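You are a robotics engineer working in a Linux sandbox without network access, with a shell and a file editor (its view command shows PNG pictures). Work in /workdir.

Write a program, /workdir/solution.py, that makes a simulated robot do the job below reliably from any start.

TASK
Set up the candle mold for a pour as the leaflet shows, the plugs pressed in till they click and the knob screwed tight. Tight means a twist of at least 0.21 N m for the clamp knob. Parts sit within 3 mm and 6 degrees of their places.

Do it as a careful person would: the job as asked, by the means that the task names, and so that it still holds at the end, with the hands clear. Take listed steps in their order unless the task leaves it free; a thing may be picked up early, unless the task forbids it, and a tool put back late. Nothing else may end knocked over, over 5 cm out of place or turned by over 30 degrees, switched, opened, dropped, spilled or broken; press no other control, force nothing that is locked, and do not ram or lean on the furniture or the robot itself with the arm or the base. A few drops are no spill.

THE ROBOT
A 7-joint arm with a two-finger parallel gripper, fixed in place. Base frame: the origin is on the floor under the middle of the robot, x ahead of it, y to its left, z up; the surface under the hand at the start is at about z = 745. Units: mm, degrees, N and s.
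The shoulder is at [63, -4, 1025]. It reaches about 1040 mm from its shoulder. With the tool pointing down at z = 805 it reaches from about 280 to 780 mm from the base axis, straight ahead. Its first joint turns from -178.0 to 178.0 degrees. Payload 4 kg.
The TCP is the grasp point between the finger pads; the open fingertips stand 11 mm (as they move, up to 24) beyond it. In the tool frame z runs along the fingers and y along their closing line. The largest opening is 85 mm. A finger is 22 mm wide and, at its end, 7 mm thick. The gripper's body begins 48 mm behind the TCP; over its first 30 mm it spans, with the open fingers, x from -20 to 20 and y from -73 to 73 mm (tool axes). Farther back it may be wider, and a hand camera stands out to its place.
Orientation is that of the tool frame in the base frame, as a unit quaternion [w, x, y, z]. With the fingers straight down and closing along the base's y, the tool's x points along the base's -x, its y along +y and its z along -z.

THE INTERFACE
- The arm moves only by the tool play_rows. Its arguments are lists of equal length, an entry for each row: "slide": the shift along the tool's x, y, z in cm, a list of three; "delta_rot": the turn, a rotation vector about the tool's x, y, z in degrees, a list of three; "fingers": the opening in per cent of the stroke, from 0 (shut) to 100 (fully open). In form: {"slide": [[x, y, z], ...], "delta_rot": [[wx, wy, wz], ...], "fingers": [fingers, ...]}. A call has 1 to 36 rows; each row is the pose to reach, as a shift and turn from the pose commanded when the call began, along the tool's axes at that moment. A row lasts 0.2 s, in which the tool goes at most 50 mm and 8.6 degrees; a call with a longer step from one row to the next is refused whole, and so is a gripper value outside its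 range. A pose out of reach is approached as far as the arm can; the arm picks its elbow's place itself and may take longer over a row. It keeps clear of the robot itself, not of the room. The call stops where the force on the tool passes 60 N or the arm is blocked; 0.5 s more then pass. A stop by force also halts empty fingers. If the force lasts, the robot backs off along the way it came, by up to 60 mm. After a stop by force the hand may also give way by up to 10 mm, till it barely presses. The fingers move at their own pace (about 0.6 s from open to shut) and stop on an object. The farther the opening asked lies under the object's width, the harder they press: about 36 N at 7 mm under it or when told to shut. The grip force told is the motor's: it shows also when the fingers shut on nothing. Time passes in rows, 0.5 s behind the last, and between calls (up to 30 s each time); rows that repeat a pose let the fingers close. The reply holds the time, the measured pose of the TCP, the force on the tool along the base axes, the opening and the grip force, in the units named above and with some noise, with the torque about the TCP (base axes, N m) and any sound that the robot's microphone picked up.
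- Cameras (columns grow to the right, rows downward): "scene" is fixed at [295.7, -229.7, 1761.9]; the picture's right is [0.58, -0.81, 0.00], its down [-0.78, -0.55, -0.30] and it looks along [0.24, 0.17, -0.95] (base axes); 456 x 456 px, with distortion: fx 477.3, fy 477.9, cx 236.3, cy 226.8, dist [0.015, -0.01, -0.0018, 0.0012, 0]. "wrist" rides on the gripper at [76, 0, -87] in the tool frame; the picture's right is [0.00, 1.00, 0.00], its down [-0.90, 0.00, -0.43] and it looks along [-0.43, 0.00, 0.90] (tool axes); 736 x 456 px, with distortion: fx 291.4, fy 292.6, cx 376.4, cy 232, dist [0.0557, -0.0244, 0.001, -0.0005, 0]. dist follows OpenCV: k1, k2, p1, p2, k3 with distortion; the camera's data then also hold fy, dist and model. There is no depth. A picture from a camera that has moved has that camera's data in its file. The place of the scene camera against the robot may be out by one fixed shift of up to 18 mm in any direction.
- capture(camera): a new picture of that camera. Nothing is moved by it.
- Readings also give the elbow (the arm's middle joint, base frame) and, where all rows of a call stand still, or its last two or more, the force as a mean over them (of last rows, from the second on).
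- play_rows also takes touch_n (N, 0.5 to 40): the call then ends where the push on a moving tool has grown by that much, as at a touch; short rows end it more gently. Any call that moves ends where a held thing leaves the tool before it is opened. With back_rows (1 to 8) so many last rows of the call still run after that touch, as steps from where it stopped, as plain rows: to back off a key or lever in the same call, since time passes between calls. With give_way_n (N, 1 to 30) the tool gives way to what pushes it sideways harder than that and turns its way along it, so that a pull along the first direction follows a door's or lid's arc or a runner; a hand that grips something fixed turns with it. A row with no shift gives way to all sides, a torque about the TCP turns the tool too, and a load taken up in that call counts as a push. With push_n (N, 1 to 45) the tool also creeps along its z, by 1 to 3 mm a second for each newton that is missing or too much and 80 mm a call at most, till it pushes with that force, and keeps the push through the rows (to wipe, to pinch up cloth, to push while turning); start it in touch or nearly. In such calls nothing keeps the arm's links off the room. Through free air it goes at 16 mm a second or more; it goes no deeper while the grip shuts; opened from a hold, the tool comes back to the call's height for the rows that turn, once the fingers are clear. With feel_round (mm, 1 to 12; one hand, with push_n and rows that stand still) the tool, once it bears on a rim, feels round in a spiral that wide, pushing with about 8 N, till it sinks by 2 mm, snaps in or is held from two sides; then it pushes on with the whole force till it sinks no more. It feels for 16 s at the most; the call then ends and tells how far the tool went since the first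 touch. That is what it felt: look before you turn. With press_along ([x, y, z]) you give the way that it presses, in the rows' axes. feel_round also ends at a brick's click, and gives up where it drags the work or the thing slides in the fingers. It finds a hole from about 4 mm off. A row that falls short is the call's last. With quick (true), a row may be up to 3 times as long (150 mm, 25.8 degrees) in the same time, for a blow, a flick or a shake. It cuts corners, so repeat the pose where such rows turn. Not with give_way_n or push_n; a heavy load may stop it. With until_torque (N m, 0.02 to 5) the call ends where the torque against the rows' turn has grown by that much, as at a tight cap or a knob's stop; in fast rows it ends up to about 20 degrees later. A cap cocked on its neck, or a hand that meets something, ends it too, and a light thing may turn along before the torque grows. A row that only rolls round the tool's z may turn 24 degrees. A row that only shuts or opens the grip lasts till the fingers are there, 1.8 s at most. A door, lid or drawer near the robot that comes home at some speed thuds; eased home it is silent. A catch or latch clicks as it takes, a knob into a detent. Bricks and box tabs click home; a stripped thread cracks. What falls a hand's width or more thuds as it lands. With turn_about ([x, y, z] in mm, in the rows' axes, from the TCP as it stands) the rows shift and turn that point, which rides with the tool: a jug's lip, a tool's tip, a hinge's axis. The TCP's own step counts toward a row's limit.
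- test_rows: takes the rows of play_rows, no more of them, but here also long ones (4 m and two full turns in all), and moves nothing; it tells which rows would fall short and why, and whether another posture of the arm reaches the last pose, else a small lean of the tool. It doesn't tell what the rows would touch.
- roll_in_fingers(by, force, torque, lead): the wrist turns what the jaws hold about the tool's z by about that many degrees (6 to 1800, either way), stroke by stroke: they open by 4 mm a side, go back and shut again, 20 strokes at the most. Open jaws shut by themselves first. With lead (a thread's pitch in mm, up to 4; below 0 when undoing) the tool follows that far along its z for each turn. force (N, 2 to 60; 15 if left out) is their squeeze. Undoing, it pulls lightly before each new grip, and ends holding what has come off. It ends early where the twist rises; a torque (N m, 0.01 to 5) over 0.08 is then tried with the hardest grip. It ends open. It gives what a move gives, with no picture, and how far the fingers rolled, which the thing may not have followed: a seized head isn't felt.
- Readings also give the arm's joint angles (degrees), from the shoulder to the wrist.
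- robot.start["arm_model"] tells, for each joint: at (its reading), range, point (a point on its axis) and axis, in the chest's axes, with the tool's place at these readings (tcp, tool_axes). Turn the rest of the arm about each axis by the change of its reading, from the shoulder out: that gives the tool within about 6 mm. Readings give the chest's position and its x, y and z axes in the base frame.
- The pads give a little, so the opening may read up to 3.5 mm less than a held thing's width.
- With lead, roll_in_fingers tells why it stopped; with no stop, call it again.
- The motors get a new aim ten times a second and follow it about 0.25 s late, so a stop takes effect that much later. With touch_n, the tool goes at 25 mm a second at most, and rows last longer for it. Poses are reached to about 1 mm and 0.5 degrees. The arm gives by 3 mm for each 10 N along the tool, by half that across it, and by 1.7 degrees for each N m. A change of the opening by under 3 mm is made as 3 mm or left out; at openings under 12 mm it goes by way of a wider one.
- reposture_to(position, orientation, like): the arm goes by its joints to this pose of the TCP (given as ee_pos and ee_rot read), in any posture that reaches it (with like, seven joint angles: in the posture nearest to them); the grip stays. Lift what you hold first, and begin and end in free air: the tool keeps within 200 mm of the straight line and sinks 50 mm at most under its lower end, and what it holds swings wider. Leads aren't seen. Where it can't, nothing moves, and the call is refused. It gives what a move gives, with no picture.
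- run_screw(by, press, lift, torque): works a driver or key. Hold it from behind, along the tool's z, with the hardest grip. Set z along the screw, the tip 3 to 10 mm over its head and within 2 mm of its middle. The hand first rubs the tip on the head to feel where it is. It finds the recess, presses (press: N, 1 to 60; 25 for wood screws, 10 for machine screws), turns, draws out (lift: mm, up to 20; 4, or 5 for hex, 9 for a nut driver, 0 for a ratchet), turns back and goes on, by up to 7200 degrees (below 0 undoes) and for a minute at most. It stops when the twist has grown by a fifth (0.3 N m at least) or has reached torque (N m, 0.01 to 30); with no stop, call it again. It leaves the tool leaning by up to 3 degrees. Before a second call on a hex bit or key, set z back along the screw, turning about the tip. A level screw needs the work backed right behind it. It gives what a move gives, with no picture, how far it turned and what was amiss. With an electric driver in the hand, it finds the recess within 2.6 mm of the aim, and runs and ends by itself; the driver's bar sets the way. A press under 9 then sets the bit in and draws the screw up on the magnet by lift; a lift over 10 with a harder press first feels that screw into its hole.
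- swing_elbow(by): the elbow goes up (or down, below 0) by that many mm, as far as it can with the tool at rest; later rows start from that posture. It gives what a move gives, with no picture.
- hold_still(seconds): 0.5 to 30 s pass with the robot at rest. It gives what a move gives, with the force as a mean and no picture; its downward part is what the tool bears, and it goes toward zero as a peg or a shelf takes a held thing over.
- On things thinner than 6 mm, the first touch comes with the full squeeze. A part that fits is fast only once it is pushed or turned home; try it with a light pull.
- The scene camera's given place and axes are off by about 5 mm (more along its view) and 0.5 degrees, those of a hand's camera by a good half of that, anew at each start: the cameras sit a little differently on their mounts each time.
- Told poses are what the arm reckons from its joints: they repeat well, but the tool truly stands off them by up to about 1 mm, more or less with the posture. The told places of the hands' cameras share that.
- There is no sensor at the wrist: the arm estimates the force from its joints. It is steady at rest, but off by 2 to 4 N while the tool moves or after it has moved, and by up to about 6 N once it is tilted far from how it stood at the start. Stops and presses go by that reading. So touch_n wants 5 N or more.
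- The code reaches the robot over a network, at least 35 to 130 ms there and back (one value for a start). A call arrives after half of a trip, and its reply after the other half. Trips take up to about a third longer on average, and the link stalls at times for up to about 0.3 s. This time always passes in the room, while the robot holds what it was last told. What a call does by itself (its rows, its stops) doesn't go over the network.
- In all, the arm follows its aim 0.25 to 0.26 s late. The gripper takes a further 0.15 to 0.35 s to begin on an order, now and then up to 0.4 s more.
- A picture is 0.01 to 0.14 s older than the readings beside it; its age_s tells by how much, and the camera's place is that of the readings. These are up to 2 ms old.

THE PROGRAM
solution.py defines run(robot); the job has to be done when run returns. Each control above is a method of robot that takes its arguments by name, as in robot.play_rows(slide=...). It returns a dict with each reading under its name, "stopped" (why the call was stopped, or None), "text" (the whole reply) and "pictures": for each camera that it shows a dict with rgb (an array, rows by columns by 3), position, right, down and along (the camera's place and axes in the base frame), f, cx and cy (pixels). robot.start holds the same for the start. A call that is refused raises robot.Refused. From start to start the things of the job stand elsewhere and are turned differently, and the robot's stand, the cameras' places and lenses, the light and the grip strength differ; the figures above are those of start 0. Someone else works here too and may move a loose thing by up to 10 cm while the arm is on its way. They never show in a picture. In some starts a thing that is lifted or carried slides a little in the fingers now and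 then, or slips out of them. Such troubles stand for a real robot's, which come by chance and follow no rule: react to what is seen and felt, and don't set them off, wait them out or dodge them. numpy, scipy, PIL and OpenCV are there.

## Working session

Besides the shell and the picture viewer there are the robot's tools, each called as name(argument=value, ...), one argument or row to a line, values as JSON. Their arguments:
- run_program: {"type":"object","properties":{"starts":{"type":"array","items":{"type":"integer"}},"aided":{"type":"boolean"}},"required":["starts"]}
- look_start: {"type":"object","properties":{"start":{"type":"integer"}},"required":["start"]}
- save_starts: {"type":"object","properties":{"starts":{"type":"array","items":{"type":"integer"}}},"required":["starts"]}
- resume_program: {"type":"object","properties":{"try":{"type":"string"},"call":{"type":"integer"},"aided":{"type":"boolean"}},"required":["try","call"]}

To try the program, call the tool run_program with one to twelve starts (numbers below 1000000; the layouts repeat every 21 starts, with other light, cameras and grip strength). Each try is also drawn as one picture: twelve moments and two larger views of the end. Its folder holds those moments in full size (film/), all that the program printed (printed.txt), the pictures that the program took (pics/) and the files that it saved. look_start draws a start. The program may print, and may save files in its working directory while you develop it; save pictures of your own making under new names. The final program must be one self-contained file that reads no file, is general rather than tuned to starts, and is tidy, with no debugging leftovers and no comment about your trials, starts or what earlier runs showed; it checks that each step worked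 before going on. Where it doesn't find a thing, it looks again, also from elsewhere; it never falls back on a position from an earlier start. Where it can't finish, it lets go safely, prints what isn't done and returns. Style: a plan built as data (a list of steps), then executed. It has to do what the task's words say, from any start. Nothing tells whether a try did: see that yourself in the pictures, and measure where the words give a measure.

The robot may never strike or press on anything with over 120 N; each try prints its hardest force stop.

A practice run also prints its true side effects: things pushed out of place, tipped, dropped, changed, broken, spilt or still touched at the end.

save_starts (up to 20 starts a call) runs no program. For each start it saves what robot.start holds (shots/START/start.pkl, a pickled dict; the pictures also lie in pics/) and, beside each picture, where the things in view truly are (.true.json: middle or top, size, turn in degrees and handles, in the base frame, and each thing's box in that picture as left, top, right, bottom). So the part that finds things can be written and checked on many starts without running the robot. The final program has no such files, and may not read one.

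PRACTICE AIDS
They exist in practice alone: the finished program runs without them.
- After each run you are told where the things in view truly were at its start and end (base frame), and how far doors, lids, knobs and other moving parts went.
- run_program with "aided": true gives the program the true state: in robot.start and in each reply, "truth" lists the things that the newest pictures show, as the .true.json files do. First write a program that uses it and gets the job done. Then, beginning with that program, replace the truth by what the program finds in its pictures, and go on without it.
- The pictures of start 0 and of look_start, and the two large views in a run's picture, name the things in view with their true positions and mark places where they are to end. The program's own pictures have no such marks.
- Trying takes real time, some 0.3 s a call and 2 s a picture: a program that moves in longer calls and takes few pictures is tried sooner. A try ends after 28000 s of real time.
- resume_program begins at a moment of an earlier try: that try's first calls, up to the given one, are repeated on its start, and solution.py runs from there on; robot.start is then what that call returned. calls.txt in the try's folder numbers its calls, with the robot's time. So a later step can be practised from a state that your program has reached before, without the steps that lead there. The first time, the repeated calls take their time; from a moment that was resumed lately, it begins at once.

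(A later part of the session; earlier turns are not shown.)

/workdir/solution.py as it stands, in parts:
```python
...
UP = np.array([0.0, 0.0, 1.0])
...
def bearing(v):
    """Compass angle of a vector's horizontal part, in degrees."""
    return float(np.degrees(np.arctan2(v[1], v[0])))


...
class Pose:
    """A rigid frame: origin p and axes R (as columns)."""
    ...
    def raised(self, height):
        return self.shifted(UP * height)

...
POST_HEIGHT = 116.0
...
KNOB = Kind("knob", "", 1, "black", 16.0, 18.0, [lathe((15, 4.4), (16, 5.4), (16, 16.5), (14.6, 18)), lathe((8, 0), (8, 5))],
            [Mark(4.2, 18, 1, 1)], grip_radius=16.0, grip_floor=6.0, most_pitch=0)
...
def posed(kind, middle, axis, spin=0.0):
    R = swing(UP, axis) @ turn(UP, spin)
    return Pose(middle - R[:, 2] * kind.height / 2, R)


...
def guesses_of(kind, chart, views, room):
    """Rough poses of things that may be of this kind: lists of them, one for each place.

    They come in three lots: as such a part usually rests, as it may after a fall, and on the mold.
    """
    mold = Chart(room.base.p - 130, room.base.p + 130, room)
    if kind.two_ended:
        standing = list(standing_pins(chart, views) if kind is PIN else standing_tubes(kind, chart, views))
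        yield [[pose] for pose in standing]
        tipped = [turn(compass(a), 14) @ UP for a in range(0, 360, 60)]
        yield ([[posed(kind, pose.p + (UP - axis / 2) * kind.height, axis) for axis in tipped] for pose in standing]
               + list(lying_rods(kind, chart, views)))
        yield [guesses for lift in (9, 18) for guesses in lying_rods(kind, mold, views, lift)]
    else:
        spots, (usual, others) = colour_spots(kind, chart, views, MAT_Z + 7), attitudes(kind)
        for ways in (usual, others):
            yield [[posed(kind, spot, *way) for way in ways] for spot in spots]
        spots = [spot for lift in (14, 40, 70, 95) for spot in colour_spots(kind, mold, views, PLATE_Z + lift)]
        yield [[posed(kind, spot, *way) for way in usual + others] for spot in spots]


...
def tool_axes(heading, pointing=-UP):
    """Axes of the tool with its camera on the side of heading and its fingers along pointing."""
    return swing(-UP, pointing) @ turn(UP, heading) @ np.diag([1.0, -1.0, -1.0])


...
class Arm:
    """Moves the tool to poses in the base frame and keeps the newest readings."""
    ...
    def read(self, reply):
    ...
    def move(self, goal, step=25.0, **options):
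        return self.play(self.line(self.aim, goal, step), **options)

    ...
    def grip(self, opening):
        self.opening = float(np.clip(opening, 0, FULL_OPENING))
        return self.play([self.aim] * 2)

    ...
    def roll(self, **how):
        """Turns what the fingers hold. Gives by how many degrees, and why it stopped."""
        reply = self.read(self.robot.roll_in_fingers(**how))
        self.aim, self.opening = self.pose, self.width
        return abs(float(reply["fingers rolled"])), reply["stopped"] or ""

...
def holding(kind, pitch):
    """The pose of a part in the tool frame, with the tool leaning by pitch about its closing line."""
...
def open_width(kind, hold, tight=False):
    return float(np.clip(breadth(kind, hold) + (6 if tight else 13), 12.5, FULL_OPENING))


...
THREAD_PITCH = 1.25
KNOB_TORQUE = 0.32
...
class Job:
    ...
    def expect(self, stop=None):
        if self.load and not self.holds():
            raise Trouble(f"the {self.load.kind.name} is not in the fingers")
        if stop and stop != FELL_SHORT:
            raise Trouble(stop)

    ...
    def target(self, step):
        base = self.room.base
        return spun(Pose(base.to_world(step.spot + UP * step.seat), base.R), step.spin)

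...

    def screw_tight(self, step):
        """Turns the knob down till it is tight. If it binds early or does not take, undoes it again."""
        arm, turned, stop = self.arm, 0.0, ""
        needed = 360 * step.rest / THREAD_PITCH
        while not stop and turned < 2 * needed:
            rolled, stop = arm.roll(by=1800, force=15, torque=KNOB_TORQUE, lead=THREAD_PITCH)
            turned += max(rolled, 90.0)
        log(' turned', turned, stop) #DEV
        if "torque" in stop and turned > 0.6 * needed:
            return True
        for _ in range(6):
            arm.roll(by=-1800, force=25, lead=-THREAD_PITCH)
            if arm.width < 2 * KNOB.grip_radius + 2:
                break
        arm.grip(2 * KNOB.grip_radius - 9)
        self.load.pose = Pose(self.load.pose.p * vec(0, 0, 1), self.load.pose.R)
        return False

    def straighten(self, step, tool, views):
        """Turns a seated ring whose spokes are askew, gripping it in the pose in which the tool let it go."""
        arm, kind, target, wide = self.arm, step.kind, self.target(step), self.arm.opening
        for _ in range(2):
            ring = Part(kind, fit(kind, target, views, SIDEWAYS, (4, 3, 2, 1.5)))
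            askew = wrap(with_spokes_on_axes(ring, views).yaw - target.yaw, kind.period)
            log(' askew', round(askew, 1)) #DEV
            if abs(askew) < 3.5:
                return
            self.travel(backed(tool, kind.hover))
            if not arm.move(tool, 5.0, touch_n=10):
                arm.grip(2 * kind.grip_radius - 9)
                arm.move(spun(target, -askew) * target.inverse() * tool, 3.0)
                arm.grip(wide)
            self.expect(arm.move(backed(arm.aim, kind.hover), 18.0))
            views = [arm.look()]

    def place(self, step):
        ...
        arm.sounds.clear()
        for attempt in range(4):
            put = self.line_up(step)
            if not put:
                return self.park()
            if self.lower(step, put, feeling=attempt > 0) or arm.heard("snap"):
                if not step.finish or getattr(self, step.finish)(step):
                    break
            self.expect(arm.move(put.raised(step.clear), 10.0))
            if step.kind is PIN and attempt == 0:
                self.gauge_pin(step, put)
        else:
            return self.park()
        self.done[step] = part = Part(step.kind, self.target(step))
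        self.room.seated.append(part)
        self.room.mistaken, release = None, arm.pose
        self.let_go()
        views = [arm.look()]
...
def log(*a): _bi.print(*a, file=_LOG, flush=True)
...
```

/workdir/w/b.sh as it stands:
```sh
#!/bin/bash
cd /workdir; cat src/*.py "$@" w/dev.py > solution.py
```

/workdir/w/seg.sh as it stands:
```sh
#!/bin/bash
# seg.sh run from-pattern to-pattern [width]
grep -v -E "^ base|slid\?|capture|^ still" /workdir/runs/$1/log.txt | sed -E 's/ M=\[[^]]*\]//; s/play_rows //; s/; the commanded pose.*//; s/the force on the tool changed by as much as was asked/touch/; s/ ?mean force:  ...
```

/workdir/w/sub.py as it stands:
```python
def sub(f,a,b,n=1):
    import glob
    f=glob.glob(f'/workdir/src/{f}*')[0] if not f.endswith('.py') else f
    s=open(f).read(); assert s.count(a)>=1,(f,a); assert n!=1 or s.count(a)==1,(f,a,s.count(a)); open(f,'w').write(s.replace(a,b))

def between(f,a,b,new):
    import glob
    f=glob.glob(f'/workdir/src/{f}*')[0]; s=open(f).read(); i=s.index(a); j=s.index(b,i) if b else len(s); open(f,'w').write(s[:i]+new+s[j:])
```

```bash
cd /workdir && w/seg.sh 020_start642 "STEP step 18" "TROUBLE" 200 | head -24; sed -n '/TROUBLE the knob is not/,$p' runs/020_start642/log.txt | grep "^rescan\|^take\| seen\|ways" | head -24 | cut -c1-150
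```

```text
STEP step 18 (knob) calls 554 time 947.2
take knob [ 758.75 -213.71 763.37] pitch -5 cost 38.1
 #555 15 p=[754.6,-212.3,829.2] F=[-0.8,0.4,0.3] w=45.2 J=[-22,69,-20,31,20,77,61] 
 #557 11 p=[755.2,-212.5,830.0] F=[-0.4,2.0,-0.7] w=45.2 J=[-20,68,-12,31,12,76,-6] 
 ways [(0,0.56,0.1),(179,0.42,0.1),(0,0.56,0.1)]
 seen [ 759.08 -213.84 764.72] moved [ 0.32 -0.13 1.35] tilt 0.0 [0.54,0.58]
 #559 2 p=[756.8,-212.8,814.6] F=[-0.8,0.6,2.6] w=45.2 J=[-20,69,-12,31,12,75,-5] 
 #560 6 {'touch_n': 10} p=[758.5,-213.9,786.8] F=[-1.2,0.6,3.1] w=45.2 J=[-20,71,-12,32,12,72,-5] 
 #561 2 p=[758.5,-214.0,787.2] F=[-1.2,0.3,2.9] w=32.0 J=[-20,71,-12,32,12,72,-5]
 hold off [-0.29 0. 1.54] width 32.0
 #562 3 p=[758.8,-214.1,811.8] F=[-1.4,0.6,-0.4] w=32.0 J=[-20,70,-12,30,12,75,-5] 
park knob [ 619.27 -129.96 785.48]
 #563 10 p=[619.4,-130.5,812.3] F=[-1.9,1.6,1.5] w=32.0 J=[-21,47,-14,83,14,47,-12] 
 in hand [0.3 0. 0. ] 0.0 0.73 0.73
 #565 9 {'touch_n': 6} p=[618.9,-130.8,787.2] F=[-0.9,0.5,2.4] w=32.0 J=[-20,49,-13,84,15,44,-13] stopped in row 9: touch
 #566 2 p=[618.9,-130.8,787.1] F=[-0.8,0.5,2.0] w=44.9 J=[-20,49,-13,84,15,44,-13]
 #567 3 p=[615.4,-129.6,831.1] F=[-1.7,0.9,-0.1] w=44.9 J=[-21,45,-14,83,13,48,-12] 
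STEP step 18 (knob) calls 567 time 969.6
take knob [ 619.41 -130.98 764.72] pitch 0 cost 1.9
 #568 11 p=[620.2,-130.3,828.8] F=[0.2,-0.1,2.1] w=44.9 J=[-28,52,-30,75,27,61,49] 
 #570 swing_elbow 0 {'by': 150} p=[619.9,-130.4,829.0] F=[1.1,0.9,2.3] w=44.9 J=[-21,49,-15,75,14,58,58] OOR: row 1
 #571 11 p=[620.1,-130.5,829.3] F=[-0.6,0.3,0.0] w=44.9 J=[-12,47,2,76,-2,57,0] 
 ways [(0,0.63,0.0),(177,0.52,0.1)]
 seen [ 619.49 -131.25 764.87] moved [ 0.08 -0.27 0.15] tilt 0.0 [0.72,0.55]
rescan 0 17 
rescan 0 17 
rescan 0 17 
rescan 0 17 
rescan 0 17 
rescan 0 17 
rescan 0 17 
rescan 1 17 knob [667. 102. 808.] t42 0.40
take knob [667.44 102.26 807.62] pitch 45  cost 74.1
 ways [(43, 0.13, 0.1), (129, 0.09, 0.1), (43, 0.23, 0.1)]
 seen [668.32 102.   804.43] moved [ 0.88 -0.26 -3.19] tilt 43.0 [0.13, 0.31]
rescan 0 17 
rescan 0 17 
rescan 1 17 knob [678.  79. 836.] t46 0.42
take knob [678.18  78.62 835.56] pitch 30  cost 56.5
 ways [(48, 0.14, 0.1), (132, 0.0, 0.1), (44, 0.13, 0.1)]
 seen [678.56  79.51 837.18] moved [0.38 0.89 1.62] tilt 47.6 [0.16, 0.12]
rescan 0 17 
rescan 0 17 
rescan 0 17 
rescan 0 17 
rescan 0 17 
rescan 0 17 
rescan 0 17 
```

```bash
cd /workdir && w/seg.sh 020_start642 "STEP step 18" "XXXX" 200 | sed -n '24,44p'; ls runs/020_start642/film | head -20
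```

```text
 seen [ 619.49 -131.25 764.87] moved [ 0.08 -0.27 0.15] tilt 0.0 [0.72,0.55]
 #573 2 p=[619.4,-131.1,812.8] F=[-0.8,-0.2,1.3] w=44.9 J=[-12,49,3,76,-2,55,-2] 
 #574 6 {'touch_n': 10} p=[619.6,-131.3,784.7] F=[-0.7,0.0,3.3] w=44.9 J=[-12,51,3,77,-2,52,-2] 
 #575 2 p=[619.6,-131.3,784.9] F=[-0.5,-0.2,3.6] w=32.0 J=[-12,51,3,77,-2,52,-2]
 hold off [-0.21 0. -0.27] width 32.0
 #576 3 p=[619.8,-131.2,810.0] F=[0.4,0.5,-0.6] w=32.0 J=[-12,49,3,76,-2,54,-2] 
 #577 13 p=[579.6,90.7,924.5] F=[0.3,1.1,2.4] w=32.0 J=[9,35,-2,80,2,64,-8] 
 in hand [-2.75 -0. 4.23] 0.9 0.44 0.77
 #579 5 p=[582.7,91.7,927.7] F=[-0.7,0.8,1.7] w=32.0 J=[8,36,-4,78,3,67,-2] 
 in hand [-0.01 0. -0. ] 0.0 0.8 0.8
 #581 2 {'touch_n': 12} p=[582.4,91.3,918.0] F=[0.3,1.7,1.0] w=32.0 J=[8,37,-4,79,3,66,-2] 
 #582 1 p=[583.4,90.6,919.3] F=[-0.2,1.8,-0.1] w=32.0 J=[7,37,-4,78,3,66,-1] 
 #583 8 {'touch_n': 8} p=[582.7,90.4,910.6] F=[-0.2,1.6,1.2] w=32.0 J=[7,37,-4,79,3,64,-2] stopped in row 7: touch
 touched at [-0.24 -0.09 9.43]
 #584 roll_in_fingers 0 {'by': 1800,'force': 15,'torque': 0.32,'lead': 1.25} p=[580.7,90.0,909.5] F=[-0.5,0.8,1.2] w=47.6 J=[35,42,46,82,-32,69,-175] | fingers rolled: 920.0 | strokes: 6
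 #585 roll_in_fingers 0 {'by': 1800,'force': 15,'torque': 0.32,'lead': 1.25} p=[579.6,90.0,913.8] F=[0.0,-0.8,1.5] w=0.0 J=[20,37,19,81,-13,65,-78] | fingers rolled: 296.0 | strokes: 3 | stopped: the 
 turned 1216.0 the grip shut on nothing
 #586 roll_in_fingers 0 {'by': -1800,'force': 25,'lead': -1.25} p=[579.8,90.0,913.8] F=[0.1,-0.7,1.2] w=0.0 J=[20,37,19,81,-13,65,-78] | fingers rolled: 0.0 | strokes: 0 | stopped: the jaws are shut,a
 #587 2 p=[579.8,90.0,913.7] F=[0.0,-0.7,0.7] w=22.8 J=[20,37,19,81,-13,65,-78]
 #588 26 p=[582.8,90.6,929.5] F=[-1.2,0.9,-0.8] w=22.8 J=[8,36,-3,78,2,67,-1] 
TROUBLE the knob is not in the fingers
00_0s.png
01_50s.png
02_143s.png
03_294s.png
04_456s.png
05_704s.png
06_967s.png
07_1266s.png
08_1614s.png
09_2222s.png
10_2743s.png
11_3325s.png
```

View /workdir/runs/020_start642/film.png

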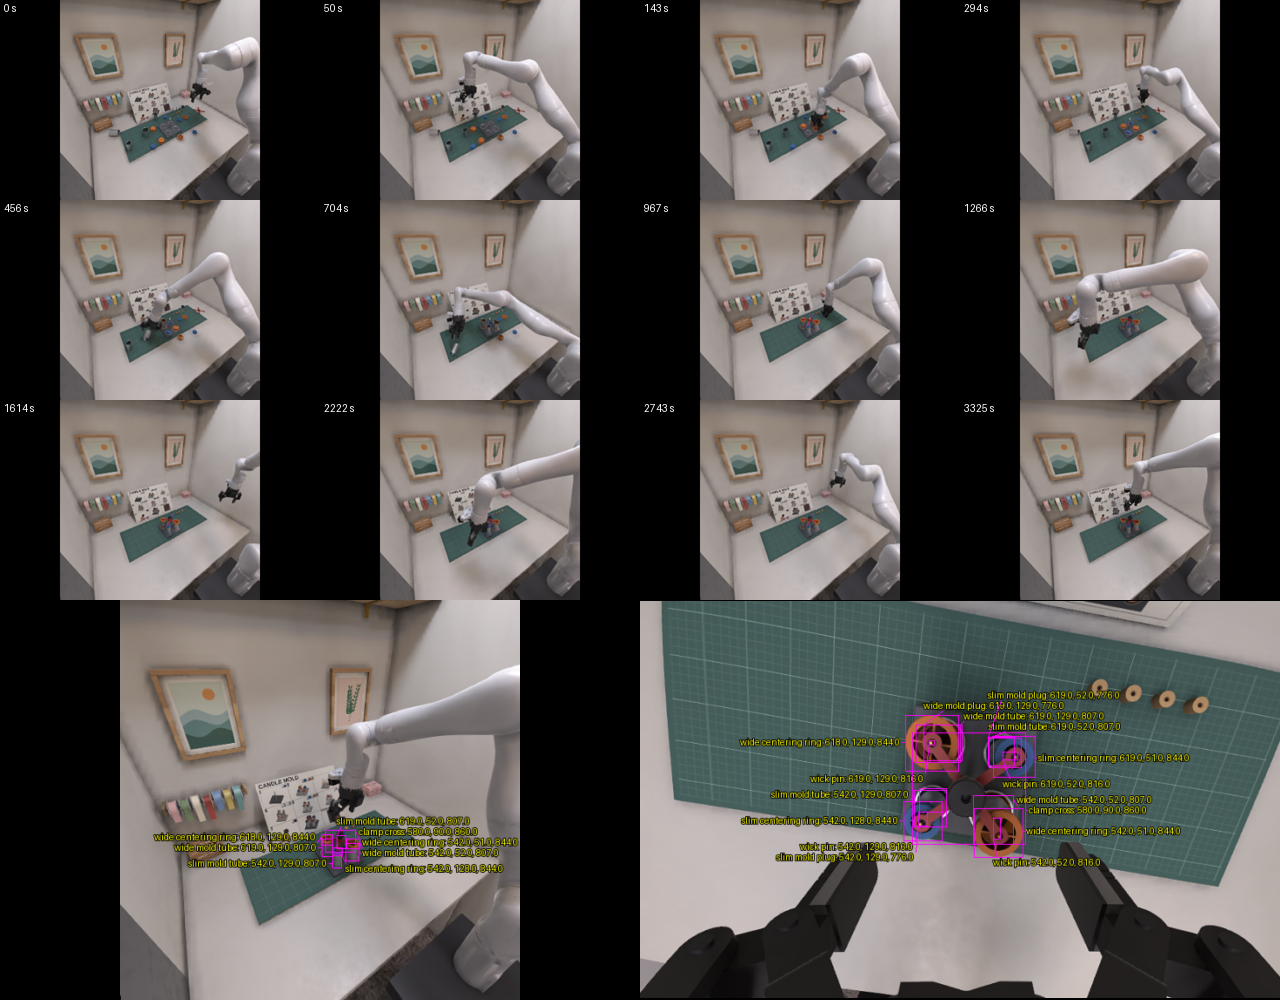

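```bash
cd /workdir && grep -h "roll_in" runs/019_start{107,535}/log.txt | cut -c1-260 | sed 's/ M=.* w=/ w=/; s/{[^}]*}//'; grep -h -B1 "roll_in" runs/019_*/log.txt | grep touched | tr '\n' ' '; cat > w/e.py <<'E'
exec(open('/workdir/w/sub.py').read())
between('80','    def screw_tight(','    def straighten(','''    def screw_tight(self, step):
        """Turns the knob down till it is tight, taking it squarely anew for each round.

        If it binds early or does not take, undoes it again.
        """
        arm, knob, turned, stop = self.arm, self.load, 0.0, ""
        needed, knob.pose = 360 * step.rest / THREAD_PITCH, holding(KNOB, 0)
        square = tool_axes(bearing(arm.aim.R[:, 0]))
        home = Pose(self.target(step).p - square @ knob.pose.p, square)
        while "torque" not in stop and turned < 2 * needed:
            arm.grip(open_width(KNOB, knob.pose))
            tool = home.raised(step.rest * max(0.0, 1 - turned / needed))
            arm.move(Pose(tool.p, tool_axes(bearing(arm.aim.R[:, 0]))), 4.0, touch_n=10)
            rolled, stop = arm.roll(by=1800, force=15, torque=KNOB_TORQUE, lead=THREAD_PITCH)
            turned += max(rolled, 180.0)
        log(' turned', turned, stop) #DEV
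        if "torque" in stop and turned > 0.6 * needed:
            return True
        for _ in range(6):
            arm.roll(by=-1800, force=25, lead=-THREAD_PITCH)
            if arm.width < 2 * KNOB.grip_radius + 2:
                break
        arm.grip(2 * KNOB.grip_radius - 9)
        return False

''')
sub('80','''        square = tool_axes(bearing(arm.aim.R[:, 0]))
        home = Pose(self.target(step).p - square @ knob.pose.p, square)
''','''        home = self.target(step).p + UP * knob.pose.p[2]
''')
sub('80','''            tool = home.raised(step.rest * max(0.0, 1 - turned / needed))
            arm.move(Pose(tool.p, tool_axes(bearing(arm.aim.R[:, 0]))), 4.0, touch_n=10)
''','''            height = step.rest * max(0.0, 1 - turned / needed)
            arm.move(Pose(home + UP * height, tool_axes(bearing(arm.aim.R[:, 0]))), 4.0, touch_n=10)
''')
sub('50','''PLATE_Z + lift)]
''','''PLATE_Z + lift)]
        spots.append(room.base.p + UP * POST_HEIGHT)
''')
E
python w/e.py; cat > w/stage4.py <<'E'


# ================= practice staging: the first tightening is taken for a failure, so that it is undone
_roll, _n = Arm.roll, []
def _r(self, **how):
    rolled, stop = _roll(self, **how)
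    if 'torque' in stop and how['by'] > 0 and not _n:
        _n.append(1); log('STAGED bind'); return 9000.0, 'staged'
    return rolled, stop
Arm.roll = _r
E
w/b.sh w/stage4.py && python -c "
import solution as s; print(s.holding(s.KNOB,0).p)"; rm -f log.txt views.pkl
```

```text
  #468 roll_in_fingers 0  t=847.4 p=[631.4, 190.5, 903.6] F=[1.2, -0.2, 0.0] w=47.2 g=0.0 J=[34, 50, 36, 62, -28, 76, -159] mean force: [1.26, -0.28, 0.1] | fingers rolled: 900.0 | s
  #469 roll_in_fingers 0  t=907.5 p=[631.2, 191.4, 901.4] F=[1.2, -0.8, -0.5] w=47.2 g=0.1 J=[34, 49, 36, 64, -28, 74, -160] mean force: [1.16, -0.79, -0.44] | fingers rolled: 720.0 
  #470 roll_in_fingers 0  t=972.5 p=[630.7, 190.3, 899.8] F=[0.9, -1.6, -0.8] w=47.2 g=0.0 J=[14, 47, -9, 63, 7, 71, 13] mean force: [0.94, -1.43, -0.78] | fingers rolled: 578.0 | stro
  #444 roll_in_fingers 0  t=784.8 p=[580.7, 140.3, 902.6] F=[0.3, 0.5, 0.6] w=47.3 g=0.1 J=[39, 43, 43, 81, -30, 68, -168] mean force: [0.2, 0.42, 0.7] | fingers rolled: 920.0 | stro
  #445 roll_in_fingers 0  t=844.4 p=[580.5, 140.2, 902.0] F=[-0.2, -1.7, 1.1] w=47.3 g=0.1 J=[39, 43, 44, 80, -30, 68, -168] mean force: [-0.17, -1.6, 1.15] | fingers rolled: 720.0 | 
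  #446 roll_in_fingers 0  t=899.7 p=[580.5, 140.0, 900.6] F=[1.4, -1.2, 2.0] w=47.3 g=0.0 J=[32, 40, 29, 80, -20, 66, -118] mean force: [1.65, -1.29, 2.18] | fingers rolled: 502.0 | s
 touched at [1.   0.38 8.63]  touched at [0.42 0.28 9.16]  touched at [0.71 0.24 8.64]  touched at [0.58 0.17 8.98]  touched at [ 0.89 -0.09  8.11]  touched at [1.09 0.12 8.66]  touched at [0.65 0.21 8.8 ] [ 0.   0.  29.3]Traceback (most recent call last):
  File "/workdir/w/e.py", line 37, in <module>
    sub('50','''PLATE_Z + lift)]
    ~~~^^^^^^^^^^^^^^^^^^^^^^^^^
    ''','''PLATE_Z + lift)]
    ^^^^^^^^^^^^^^^^^^^^^^^
            spots.append(room.base.p + UP * POST_HEIGHT)
            ^^^^^^^^^^^^^^^^^^^^^^^^^^^^^^^^^^^^^^^^^^^^
    ''')
    ^^^^
  File "<string>", line 4, in sub
AssertionError: ('/workdir/src/50_find.py', 'PLATE_Z + lift)]\n')
```

run_program(
  starts=[1001,1013],
)

```text
start 1001: the program ran to its end; ended at 1439 s after 516 calls; force stops 0; side effects: none; picture: runs/021_start1001/film.png
truly, at the start (base frame, mm): wick pin middle [710.0, 106.0, 797.0], turned -90.0 degrees; wide mold tube middle [619.0, 448.0, 789.0], turned 116.0 degrees; wide centering ring middle [427.0, 253.0, 753.0], turned 111.0 degrees; wick pin middle [710.0, 66.0, 797.0], turned -90.0 degrees; slim mold tube middle [693.0, 145.0, 789.0], turned -97.0 degrees; slim centering ring middle [615.0, 105.0, 762.0], turned -90.0 degrees; wick pin middle [710.0, 26.0, 797.0], turned -90.0 degrees; slim mold tube middle [426.0, 458.0, 762.0], turned -93.0 degrees; slim centering ring middle [477.0, 28.0, 758.0], turned 107.0 degrees; wick pin middle [710.0, -14.0, 797.0], turned -90.0 degrees; wide mold tube middle [730.0, 535.0, 789.0], turned -34.0 degrees;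 wide centering ring middle [615.0, 35.0, 762.0], turned -90.0 degrees; clamp cross middle [592.0, -116.0, 762.0], turned 71.0 degrees; wide mold plug middle [610.0, 562.0, 764.0], turned 166.0 degrees; slim mold plug middle [511.0, 539.0, 764.0], turned -70.0 degrees; slim mold plug middle [739.0, 248.0, 764.0], turned -154.0 degrees
truly, at the end (base frame, mm): wick pin middle [619.0, 202.0, 816.0], turned -29.0 degrees; wide mold tube middle [619.0, 279.0, 807.0], turned -34.0 degrees; wide centering ring middle [542.0, 201.0, 844.0], turned 90.0 degrees; wick pin middle [619.0, 279.0, 816.0], turned -112.0 degrees; slim mold tube middle [542.0, 279.0, 807.0], turned -104.0 degrees; slim centering ring middle [542.0, 279.0, 844.0], turned 180.0 degrees; wick pin middle [542.0, 202.0, 816.0], turned -73.0 degrees; slim mold tube middle [619.0, 202.0, 807.0], turned -138.0 degrees; slim centering ring middle [619.0, 202.0, 844.0], turned -1.0 degrees; wick pin middle [542.0, 279.0, 816.0], turned -97.0 degrees; wide mold tube middle [542.0, 202.0, 807.0], turned 84.0 degrees; wide centering ring middle [618.0, 278.0, 844.0], turned 1.0 degrees; clamp cross middle [580.0, 240.0, 860.0], turned 90.0 degrees; wide mold plug middle [542.0, 202.0, 776.0], turned 159.0 degrees; slim mold plug middle [542.0, 279.0, 776.0], turned -113.0 degrees; slim mold plug middle [619.0, 202.0, 776.0], turned 72.0 degrees
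The mold is set up.

start 1013: the program ran to its end; ended at 1428 s after 481 calls; force stops 0; side effects: none; picture: runs/021_start1013/film.png
truly, at the start (base frame, mm): wick pin middle [710.0, 156.0, 797.0], turned -90.0 degrees; wide mold tube middle [697.0, 344.0, 789.0], turned 84.0 degrees; wide centering ring middle [540.0, 155.0, 762.0], turned -90.0 degrees; wick pin middle [710.0, 116.0, 797.0], turned -90.0 degrees; slim mold tube middle [739.0, 224.0, 789.0], turned 166.0 degrees; slim centering ring middle [656.0, 167.0, 762.0], turned 28.0 degrees; wick pin middle [710.0, 76.0, 797.0], turned -90.0 degrees; slim mold tube middle [591.0, 559.0, 789.0], turned 139.0 degrees; slim centering ring middle [536.0, 43.0, 762.0], turned -17.0 degrees; wide mold tube middle [707.0, 637.0, 789.0], turned -115.0 degrees; wide centering ring middle [652.0, 90.0, 762.0], turned -55.0 degrees; clamp cross middle [531.0, -62.0, 762.0], turned 159.0 degrees; wide mold plug middle [402.0, 283.0, 755.0], turned -32.0 degrees; slim mold plug middle [571.0, 659.0, 764.0], turned 69.0 degrees; slim mold plug middle [743.0, 406.0, 764.0], turned -90.0 degrees; wide mold plug middle [609.0, 435.0, 764.0], turned 157.0 degrees
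truly, at the end (base frame, mm): wick pin middle [618.0, 329.0, 816.0], turned -67.0 degrees; wide mold tube middle [619.0, 328.0, 807.0], turned -60.0 degrees; wide centering ring middle [541.0, 252.0, 844.0], turned -1.0 degrees; wick pin middle [542.0, 252.0, 816.0], turned -97.0 degrees; slim mold tube middle [542.0, 329.0, 807.0], turned 149.0 degrees; slim centering ring middle [618.0, 251.0, 844.0], turned 1.0 degrees; wick pin middle [619.0, 252.0, 816.0], turned -98.0 degrees; slim mold tube middle [619.0, 252.0, 807.0], turned -177.0 degrees; slim centering ring middle [541.0, 328.0, 844.0], turned -1.0 degrees; wick pin middle [541.0, 329.0, 816.0], turned -135.0 degrees; wide mold tube middle [541.0, 252.0, 807.0], turned -174.0 degrees; wide centering ring middle [618.0, 328.0, 844.0], turned -89.0 degrees; clamp cross middle [580.0, 291.0, 860.0], turned 180.0 degrees; wide mold plug middle [619.0, 329.0, 776.0], turned -80.0 degrees; slim mold plug middle [542.0, 329.0, 776.0], turned 68.0 degrees; slim mold plug middle [619.0, 252.0, 776.0], turned -127.0 degrees
The mold is set up.
```

```bash
cd /workdir && for s in 1001 1013; do sed -n '/STEP step 18/,$p' runs/021_start$s/log.txt | sed -n '/touched at/,$p' | sed 's/ M=[^]]*]//; s/mean force: [^|]*| //; s/ g=[0-9.]*//; s/{[^}]*}//; s/, /,/g; s/  */ /g' | grep -v capture | cut -c1-250 | head -42; echo; done | head -75
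```

```text
 touched at [0.61 0.18 8.77]
 #465 play_rows 2 t=775.7 p=[579.3,239.4,906.1] F=[-0.6,0.7,0.3] w=44.9 J=[17,43,-15,70,11,68,-4] mean force: [0.07,1.28,0.03]
 #466 play_rows 1 t=776.6 p=[579.0,239.5,905.1] F=[0.7,1.3,-0.5] w=44.9 J=[17,43,-15,70,11,68,-4] 
 #467 roll_in_fingers 0 t=842.5 p=[580.7,240.6,901.0] F=[-0.2,0.7,0.4] w=48.0 J=[43,46,37,71,-27,72,-169] fingers rolled: 910.0 | strokes: 6
 #468 play_rows 2 t=843.5 p=[580.7,240.6,901.0] F=[-0.4,0.7,0.2] w=44.9 J=[43,46,37,71,-27,72,-169] mean force: [-0.3,0.82,0.29]
 #469 play_rows 1 t=844.3 p=[579.5,240.8,901.6] F=[-0.7,1.1,-0.2] w=44.9 J=[43,46,37,72,-27,71,-169] 
 #470 roll_in_fingers 0 t=904.1 p=[581.5,241.0,899.1] F=[-1.3,0.9,-0.1] w=48.0 J=[44,46,39,72,-28,71,-169] fingers rolled: 720.0 | strokes: 5
 #471 play_rows 2 t=905.0 p=[581.5,241.0,899.1] F=[-1.2,0.8,-0.1] w=44.9 J=[44,46,39,72,-28,71,-169] mean force: [-1.27,0.9,-0.11]
 #472 play_rows 1 t=905.8 p=[580.3,240.6,898.8] F=[-0.4,1.5,-0.8] w=44.9 J=[44,46,38,72,-28,71,-168] 
 #473 roll_in_fingers 0 t=962.0 p=[580.6,240.5,896.1] F=[-0.8,0.7,-1.1] w=48.0 J=[42,45,33,72,-24,69,-148] fingers rolled: 511.0 | strokes: 5 | stopped: the twist at the wrist rose to the torque asked for
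STAGED bind
 turned 10630.0 staged
 #474 roll_in_fingers 0 t=1034.8 p=[580.6,240.8,900.0] F=[-0.1,1.3,-1.3] w=47.2 J=[6,49,-40,70,30,71,125] fingers rolled: -851.0 | strokes: 6
 #475 roll_in_fingers 0 t=1107.0 p=[581.2,241.0,903.6] F=[0.0,1.6,-0.7] w=47.2 J=[4,51,-47,68,36,75,162] fingers rolled: -760.0 | strokes: 5
 #476 roll_in_fingers 0 t=1175.8 p=[580.5,241.1,911.6] F=[0.2,1.0,-0.9] w=30.8 J=[4,50,-46,69,36,75,162] fingers rolled: -720.0 | strokes: 5 | stopped: it has come off its thread and is still held
 #477 play_rows 2 t=1176.7 p=[580.4,241.1,911.4] F=[0.1,1.1,-0.9] w=30.8 J=[4,50,-46,69,36,75,162] mean force: [0.18,1.06,-0.82]
 #478 play_rows 36 t=1179.6 p=[580.8,239.7,913.2] F=[-0.5,0.5,-0.1] w=30.8 J=[-1,83,-114,69,92,115,175] out of reach,approached as far as the arm can: row 11 (row 11: joint 7 at its end (1 is at the shoulder); short by 1.0 mm and 4.0 degrees)
 #479 swing_elbow 0 t=1180.7 p=[580.3,240.1,913.8] F=[-1.0,1.0,-0.7] w=30.8 J=[-1,82,-113,69,91,114,175] out of reach,approached as far as the arm can: row 1
 #480 play_rows 21 t=1181.7 p=[579.3,240.4,925.1] F=[-0.4,1.4,-0.2] w=30.8 J=[0,83,-117,68,94,117,176] out of reach,approached as far as the arm can: row 2 (row 2: joint 6,7 at its end (1 is at the shoulder); short by 1.0 mm and 4.0 degrees)
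UNWIND
 #481 play_rows 4 t=1182.5 p=[577.7,240.8,945.7] F=[-1.3,0.8,-0.1] w=30.8 J=[0,80,-117,66,92,118,175] out of reach,approached as far as the arm can: row 1 (row 1: joint 6,7 at its end (1 is at the shoulder); short by 11.0 mm and 0.0 degrees)
 #482 play_rows 3 t=1183.6 p=[577.8,240.1,946.2] F=[-0.7,2.0,-0.2] w=30.8 J=[-3,74,-105,67,82,109,156] 
 #483 play_rows 3 t=1184.8 p=[577.4,241.1,1050.4] F=[-1.1,1.2,-1.6] w=30.8 J=[1,59,-92,52,66,110,166] 
 #484 play_rows 19 t=1189.2 p=[639.2,90.2,1227.7] F=[-1.1,0.5,-0.2] w=30.8 J=[-35,35,-99,99,99,78,75] 
 #485 swing_elbow 0 t=1191.3 p=[639.5,90.7,1227.4] F=[-1.3,1.1,-0.2] w=30.8 J=[-29,13,-66,99,80,48,76] out of reach,approached as far as the arm can: row 1
 #486 play_rows 32 t=1198.3 p=[550.2,228.7,1125.8] F=[-1.0,1.0,-0.6] w=30.8 J=[-27,12,-62,99,25,37,-21] 
 #487 swing_elbow 0 t=1199.9 p=[550.4,228.7,1125.4] F=[-1.2,1.5,-0.9] w=30.8 J=[-8,8,-38,99,12,35,-10] out of reach,approached as far as the arm can: row 1
 #488 play_rows 8 t=1202.1 p=[368.9,146.4,1052.6] F=[-0.7,1.3,0.6] w=30.8 J=[-8,8,-37,99,5,75,-6] 
 #489 swing_elbow 0 t=1203.0 p=[369.2,146.8,1052.4] F=[-1.2,1.2,0.5] w=30.8 J=[-8,8,-37,99,5,75,-6] out of reach,approached as far as the arm can: row 1
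 #490 swing_elbow 0 t=1203.9 p=[369.2,146.8,1052.4] F=[-1.3,1.2,0.4] w=30.8 J=[-8,8,-37,99,5,75,-6] out of reach,approached as far as the arm can: row 1
 #491 play_rows 8 t=1206.3 p=[546.9,225.4,945.5] F=[-1.2,1.3,0.4] w=30.8 J=[8,39,-31,75,20,71,-17] 
 #492 swing_elbow 0 t=1208.1 p=[547.1,225.5,946.3] F=[-1.0,2.4,-0.6] w=30.8 J=[23,35,-3,76,2,69,-4] out of reach,approached as far as the arm can: row 1
 #493 play_rows 5 t=1209.7 p=[582.1,241.4,925.1] F=[-0.5,-0.2,-0.5] w=30.8 J=[23,41,-3,68,2,70,-4] 
 slid? [-0.69 -0. 1.29] 0.9
 in hand [0.04 0. 0. ] 0.0 0.68 0.68
 base 121 0.82
 #495 play_rows 2 t=1211.1 p=[582.0,241.6,914.9] F=[-1.1,1.0,0.0] w=30.8 J=[23,42,-3,69,2,68,-4] 
 #496 play_rows 1 t=1211.9 p=[581.1,240.6,915.3] F=[-1.0,1.9,-0.7] w=30.8 J=[23,42,-3,69,2,69,-4] 
 #497 play_rows 1 t=1212.6 p=[580.2,240.5,915.1] F=[-0.9,1.5,0.0] w=30.8 J=[23,42,-3,69,2,69,-4] 
 #498 play_rows 8 t=1214.7 p=[581.1,241.0,906.1] F=[0.1,1.9,-0.4] w=30.8 J=[23,42,-3,70,2,68,-4] stopped in row 8: the force on the tool changed by as much as was asked; the commanded pose now lies on the row's line,as far along as the tool got
 touched at [1.16 0.55 9.03]
 #499 play_rows 10 t=1231.9 p=[581.5,241.1,905.3] F=[4.4,3.1,5.6] w=30.8 J=[23,43,-3,69,2,69,-4] the tool went since the first touch: [0.4,0.1,-0.6]

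 touched at [0.93 0.82 8.81]
 #443 play_rows 2 t=772.9 p=[579.6,290.0,906.3] F=[1.9,0.5,1.1] w=45.2 J=[20,47,-20,63,16,72,-9] mean force: [2.21,0.39,1.24]
 #444 play_rows 1 t=773.8 p=[578.3,288.9,904.1] F=[2.7,0.5,0.3] w=45.2 J=[20,47,-20,64,16,72,-9] 
 #445 roll_in_fingers 0 t=837.9 p=[579.8,290.3,903.7] F=[0.7,0.6,2.3] w=47.3 J=[44,48,32,65,-24,74,-164] fingers rolled: 900.0 | strokes: 6
 #446 play_rows 2 t=839.4 p=[579.8,290.3,903.7] F=[0.8,0.6,2.3] w=43.9 J=[44,48,32,65,-24,74,-164] mean force: [0.77,0.55,2.22]
 #447 play_rows 1 t=840.2 p=[578.3,290.5,901.5] F=[1.8,1.4,2.3] w=43.9 J=[44,48,32,65,-24,73,-164] 
 #448 roll_in_fingers 0 t=900.4 p=[579.8,290.6,901.0] F=[0.3,0.7,0.4] w=47.3 J=[45,48,34,66,-25,73,-164] fingers rolled: 720.0 | strokes: 5
 #449 play_rows 2 t=901.4 p=[579.9,290.6,901.0] F=[0.5,0.9,0.4] w=43.9 J=[45,48,34,66,-25,73,-164] mean force: [0.37,0.77,0.45]
 #450 play_rows 1 t=902.3 p=[579.2,289.3,898.7] F=[1.9,1.4,1.0] w=43.9 J=[45,48,34,66,-26,73,-163] 
 #451 roll_in_fingers 0 t=967.9 p=[579.9,290.2,898.4] F=[2.1,1.3,0.3] w=47.3 J=[29,46,0,65,0,69,-32] fingers rolled: 553.0 | strokes: 6 | stopped: the twist at the wrist rose to the torque asked for
STAGED bind
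 turned 10620.0 staged
 #452 roll_in_fingers 0 t=1039.3 p=[580.0,290.6,901.7] F=[1.0,-0.1,0.2] w=47.3 J=[10,54,-46,63,37,78,166] fingers rolled: -761.0 | strokes: 6
 #453 roll_in_fingers 0 t=1110.3 p=[580.1,290.1,903.8] F=[0.2,0.8,-0.3] w=47.3 J=[10,52,-44,64,34,76,158] fingers rolled: -710.0 | strokes: 5
 #454 roll_in_fingers 0 t=1182.9 p=[579.1,290.1,906.7] F=[0.9,0.8,0.1] w=47.3 J=[11,52,-43,63,34,77,158] fingers rolled: -720.0 | strokes: 5
 #455 roll_in_fingers 0 t=1202.2 p=[579.6,290.7,912.2] F=[1.6,-0.6,0.2] w=30.9 J=[11,52,-43,63,34,77,158] fingers rolled: -180.0 | strokes: 2 | stopped: it has come off its thread and is still held
 #456 play_rows 2 t=1203.2 p=[579.5,290.7,911.9] F=[1.5,-0.6,0.1] w=30.9 J=[11,52,-43,63,34,77,158] mean force: [1.44,-0.51,0.11]
 #457 play_rows 36 t=1211.1 p=[579.5,290.3,921.7] F=[1.5,0.4,-0.1] w=30.9 J=[22,46,-16,62,12,74,46] 
 #458 play_rows 15 t=1214.8 p=[579.6,290.4,924.9] F=[0.0,0.4,-0.3] w=30.9 J=[27,45,-4,62,3,74,-1] 
 #459 play_rows 3 t=1216.2 p=[578.9,289.4,925.0] F=[1.0,0.9,1.5] w=30.9 J=[27,45,-4,62,3,74,-1] 
 slid? [-0.31 -0. 2.92] 0.77
 in hand [-0.31 -0. 2.92] 0.7 0.44 0.77
 #461 play_rows 5 t=1218.3 p=[579.4,289.9,927.5] F=[0.4,-0.5,1.4] w=30.9 J=[27,45,-4,61,3,75,-1] 
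 in hand [-0.02 0. 0. ] 0.0 0.75 0.75
 base 118 0.92
 #463 play_rows 2 t=1219.6 p=[579.6,290.1,917.6] F=[0.2,0.5,0.6] w=30.9 J=[27,45,-4,62,3,73,-1] 
 #464 play_rows 8 t=1222.0 p=[579.3,290.4,906.9] F=[0.9,0.4,1.1] w=30.9 J=[27,46,-4,63,3,72,-1] stopped in row 8: the force on the tool changed by as much as was asked; the commanded pose now lies on the row's line,as far along as the tool got
 touched at [-0.08 0.41 6.96]
 #465 play_rows 2 t=1223.3 p=[579.3,290.4,906.9] F=[0.9,0.2,0.8] w=45.2 J=[27,46,-4,63,3,72,-1] mean force: [1.01,0.31,0.78]
 #466 play_rows 1 t=1224.2 p=[578.7,289.4,904.5] F=[0.5,0.8,0.3] w=45.2 J=[27,45,-4,65,3,70,-1] 
 #467 roll_in_fingers 0 t=1289.4 p=[579.8,290.2,902.9] F=[0.1,0.5,1.2] w=47.3 J=[45,49,36,65,-27,75,-163] fingers rolled: 900.0 | strokes: 6
 #468 play_rows 2 t=1291.0 p=[579.8,290.1,902.9] F=[0.2,0.5,1.3] w=43.9 J=[45,49,36,65,-27,75,-163] mean force: [0.2,0.49,1.25]
```

```bash
cd /workdir && cat > w/e.py <<'E'
exec(open('/workdir/w/sub.py').read())
sub('50','''        yield [[posed(kind, spot, *way) for way in usual + others] for spot in spots]
''','''        on_post = room.base.p + UP * POST_HEIGHT
        yield [[posed(kind, spot, *way) for way in usual + others] for spot in spots + [on_post]]
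''')
sub('80','''            self.expect(arm.move(put.raised(step.clear), 10.0))
''','''            self.expect(arm.move(Pose(put.p + UP * step.clear, arm.aim.R), 10.0))
''')
E
python w/e.py; w/b.sh && python -c "import solution"; rm -f log.txt views.pkl; grep -n "def screw_tight" -A 24 solution.py
```

```text
2010:    def screw_tight(self, step):
2011-        """Turns the knob down till it is tight, taking it squarely anew for each round.
2012-
2013-        If it binds early or does not take, undoes it again.
2014-        """
2015-        arm, knob, turned, stop = self.arm, self.load, 0.0, ""
2016-        needed, knob.pose = 360 * step.rest / THREAD_PITCH, holding(KNOB, 0)
2017-        home = self.target(step).p + UP * knob.pose.p[2]
2018-        while "torque" not in stop and turned < 2 * needed:
2019-            arm.grip(open_width(KNOB, knob.pose))
2020-            height = step.rest * max(0.0, 1 - turned / needed)
2021-            arm.move(Pose(home + UP * height, tool_axes(bearing(arm.aim.R[:, 0]))), 4.0, touch_n=10)
2022-            rolled, stop = arm.roll(by=1800, force=15, torque=KNOB_TORQUE, lead=THREAD_PITCH)
2023-            turned += max(rolled, 180.0)
2024-        log(' turned', turned, stop) #DEV
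2025-        if "torque" in stop and turned > 0.6 * needed:
2026-            return True
2027-        for _ in range(6):
2028-            arm.roll(by=-1800, force=25, lead=-THREAD_PITCH)
2029-            if arm.width < 2 * KNOB.grip_radius + 2:
2030-                break
2031-        arm.grip(2 * KNOB.grip_radius - 9)
2032-        return False
2033-
2034-    def straighten(self, step, tool, views):Traceback (most recent call last):
  File "/workdir/w/e.py", line 2, in <module>
    sub('50','''        yield [[posed(kind, spot, *way) for way in usual + others] for spot in spots]
    ~~~^^^^^^^^^^^^^^^^^^^^^^^^^^^^^^^^^^^^^^^^^^^^^^^^^^^^^^^^^^^^^^^^^^^^^^^^^^^^^^^^^^^^^^^^^^^^^^
    ''','''        on_post = room.base.p + UP * POST_HEIGHT
    ^^^^^^^^^^^^^^^^^^^^^^^^^^^^^^^^^^^^^^^^^^^^^^^^^^^^^^^
            yield [[posed(kind, spot, *way) for way in usual + others] for spot in spots + [on_post]]
            ^^^^^^^^^^^^^^^^^^^^^^^^^^^^^^^^^^^^^^^^^^^^^^^^^^^^^^^^^^^^^^^^^^^^^^^^^^^^^^^^^^^^^^^^^
    ''')
    ^^^^
  File "<string>", line 4, in sub
AssertionError: ('/workdir/src/50_find.py', '        yield [[posed(kind, spot, *way) for way in usual + others] for spot in spots]\n')
```

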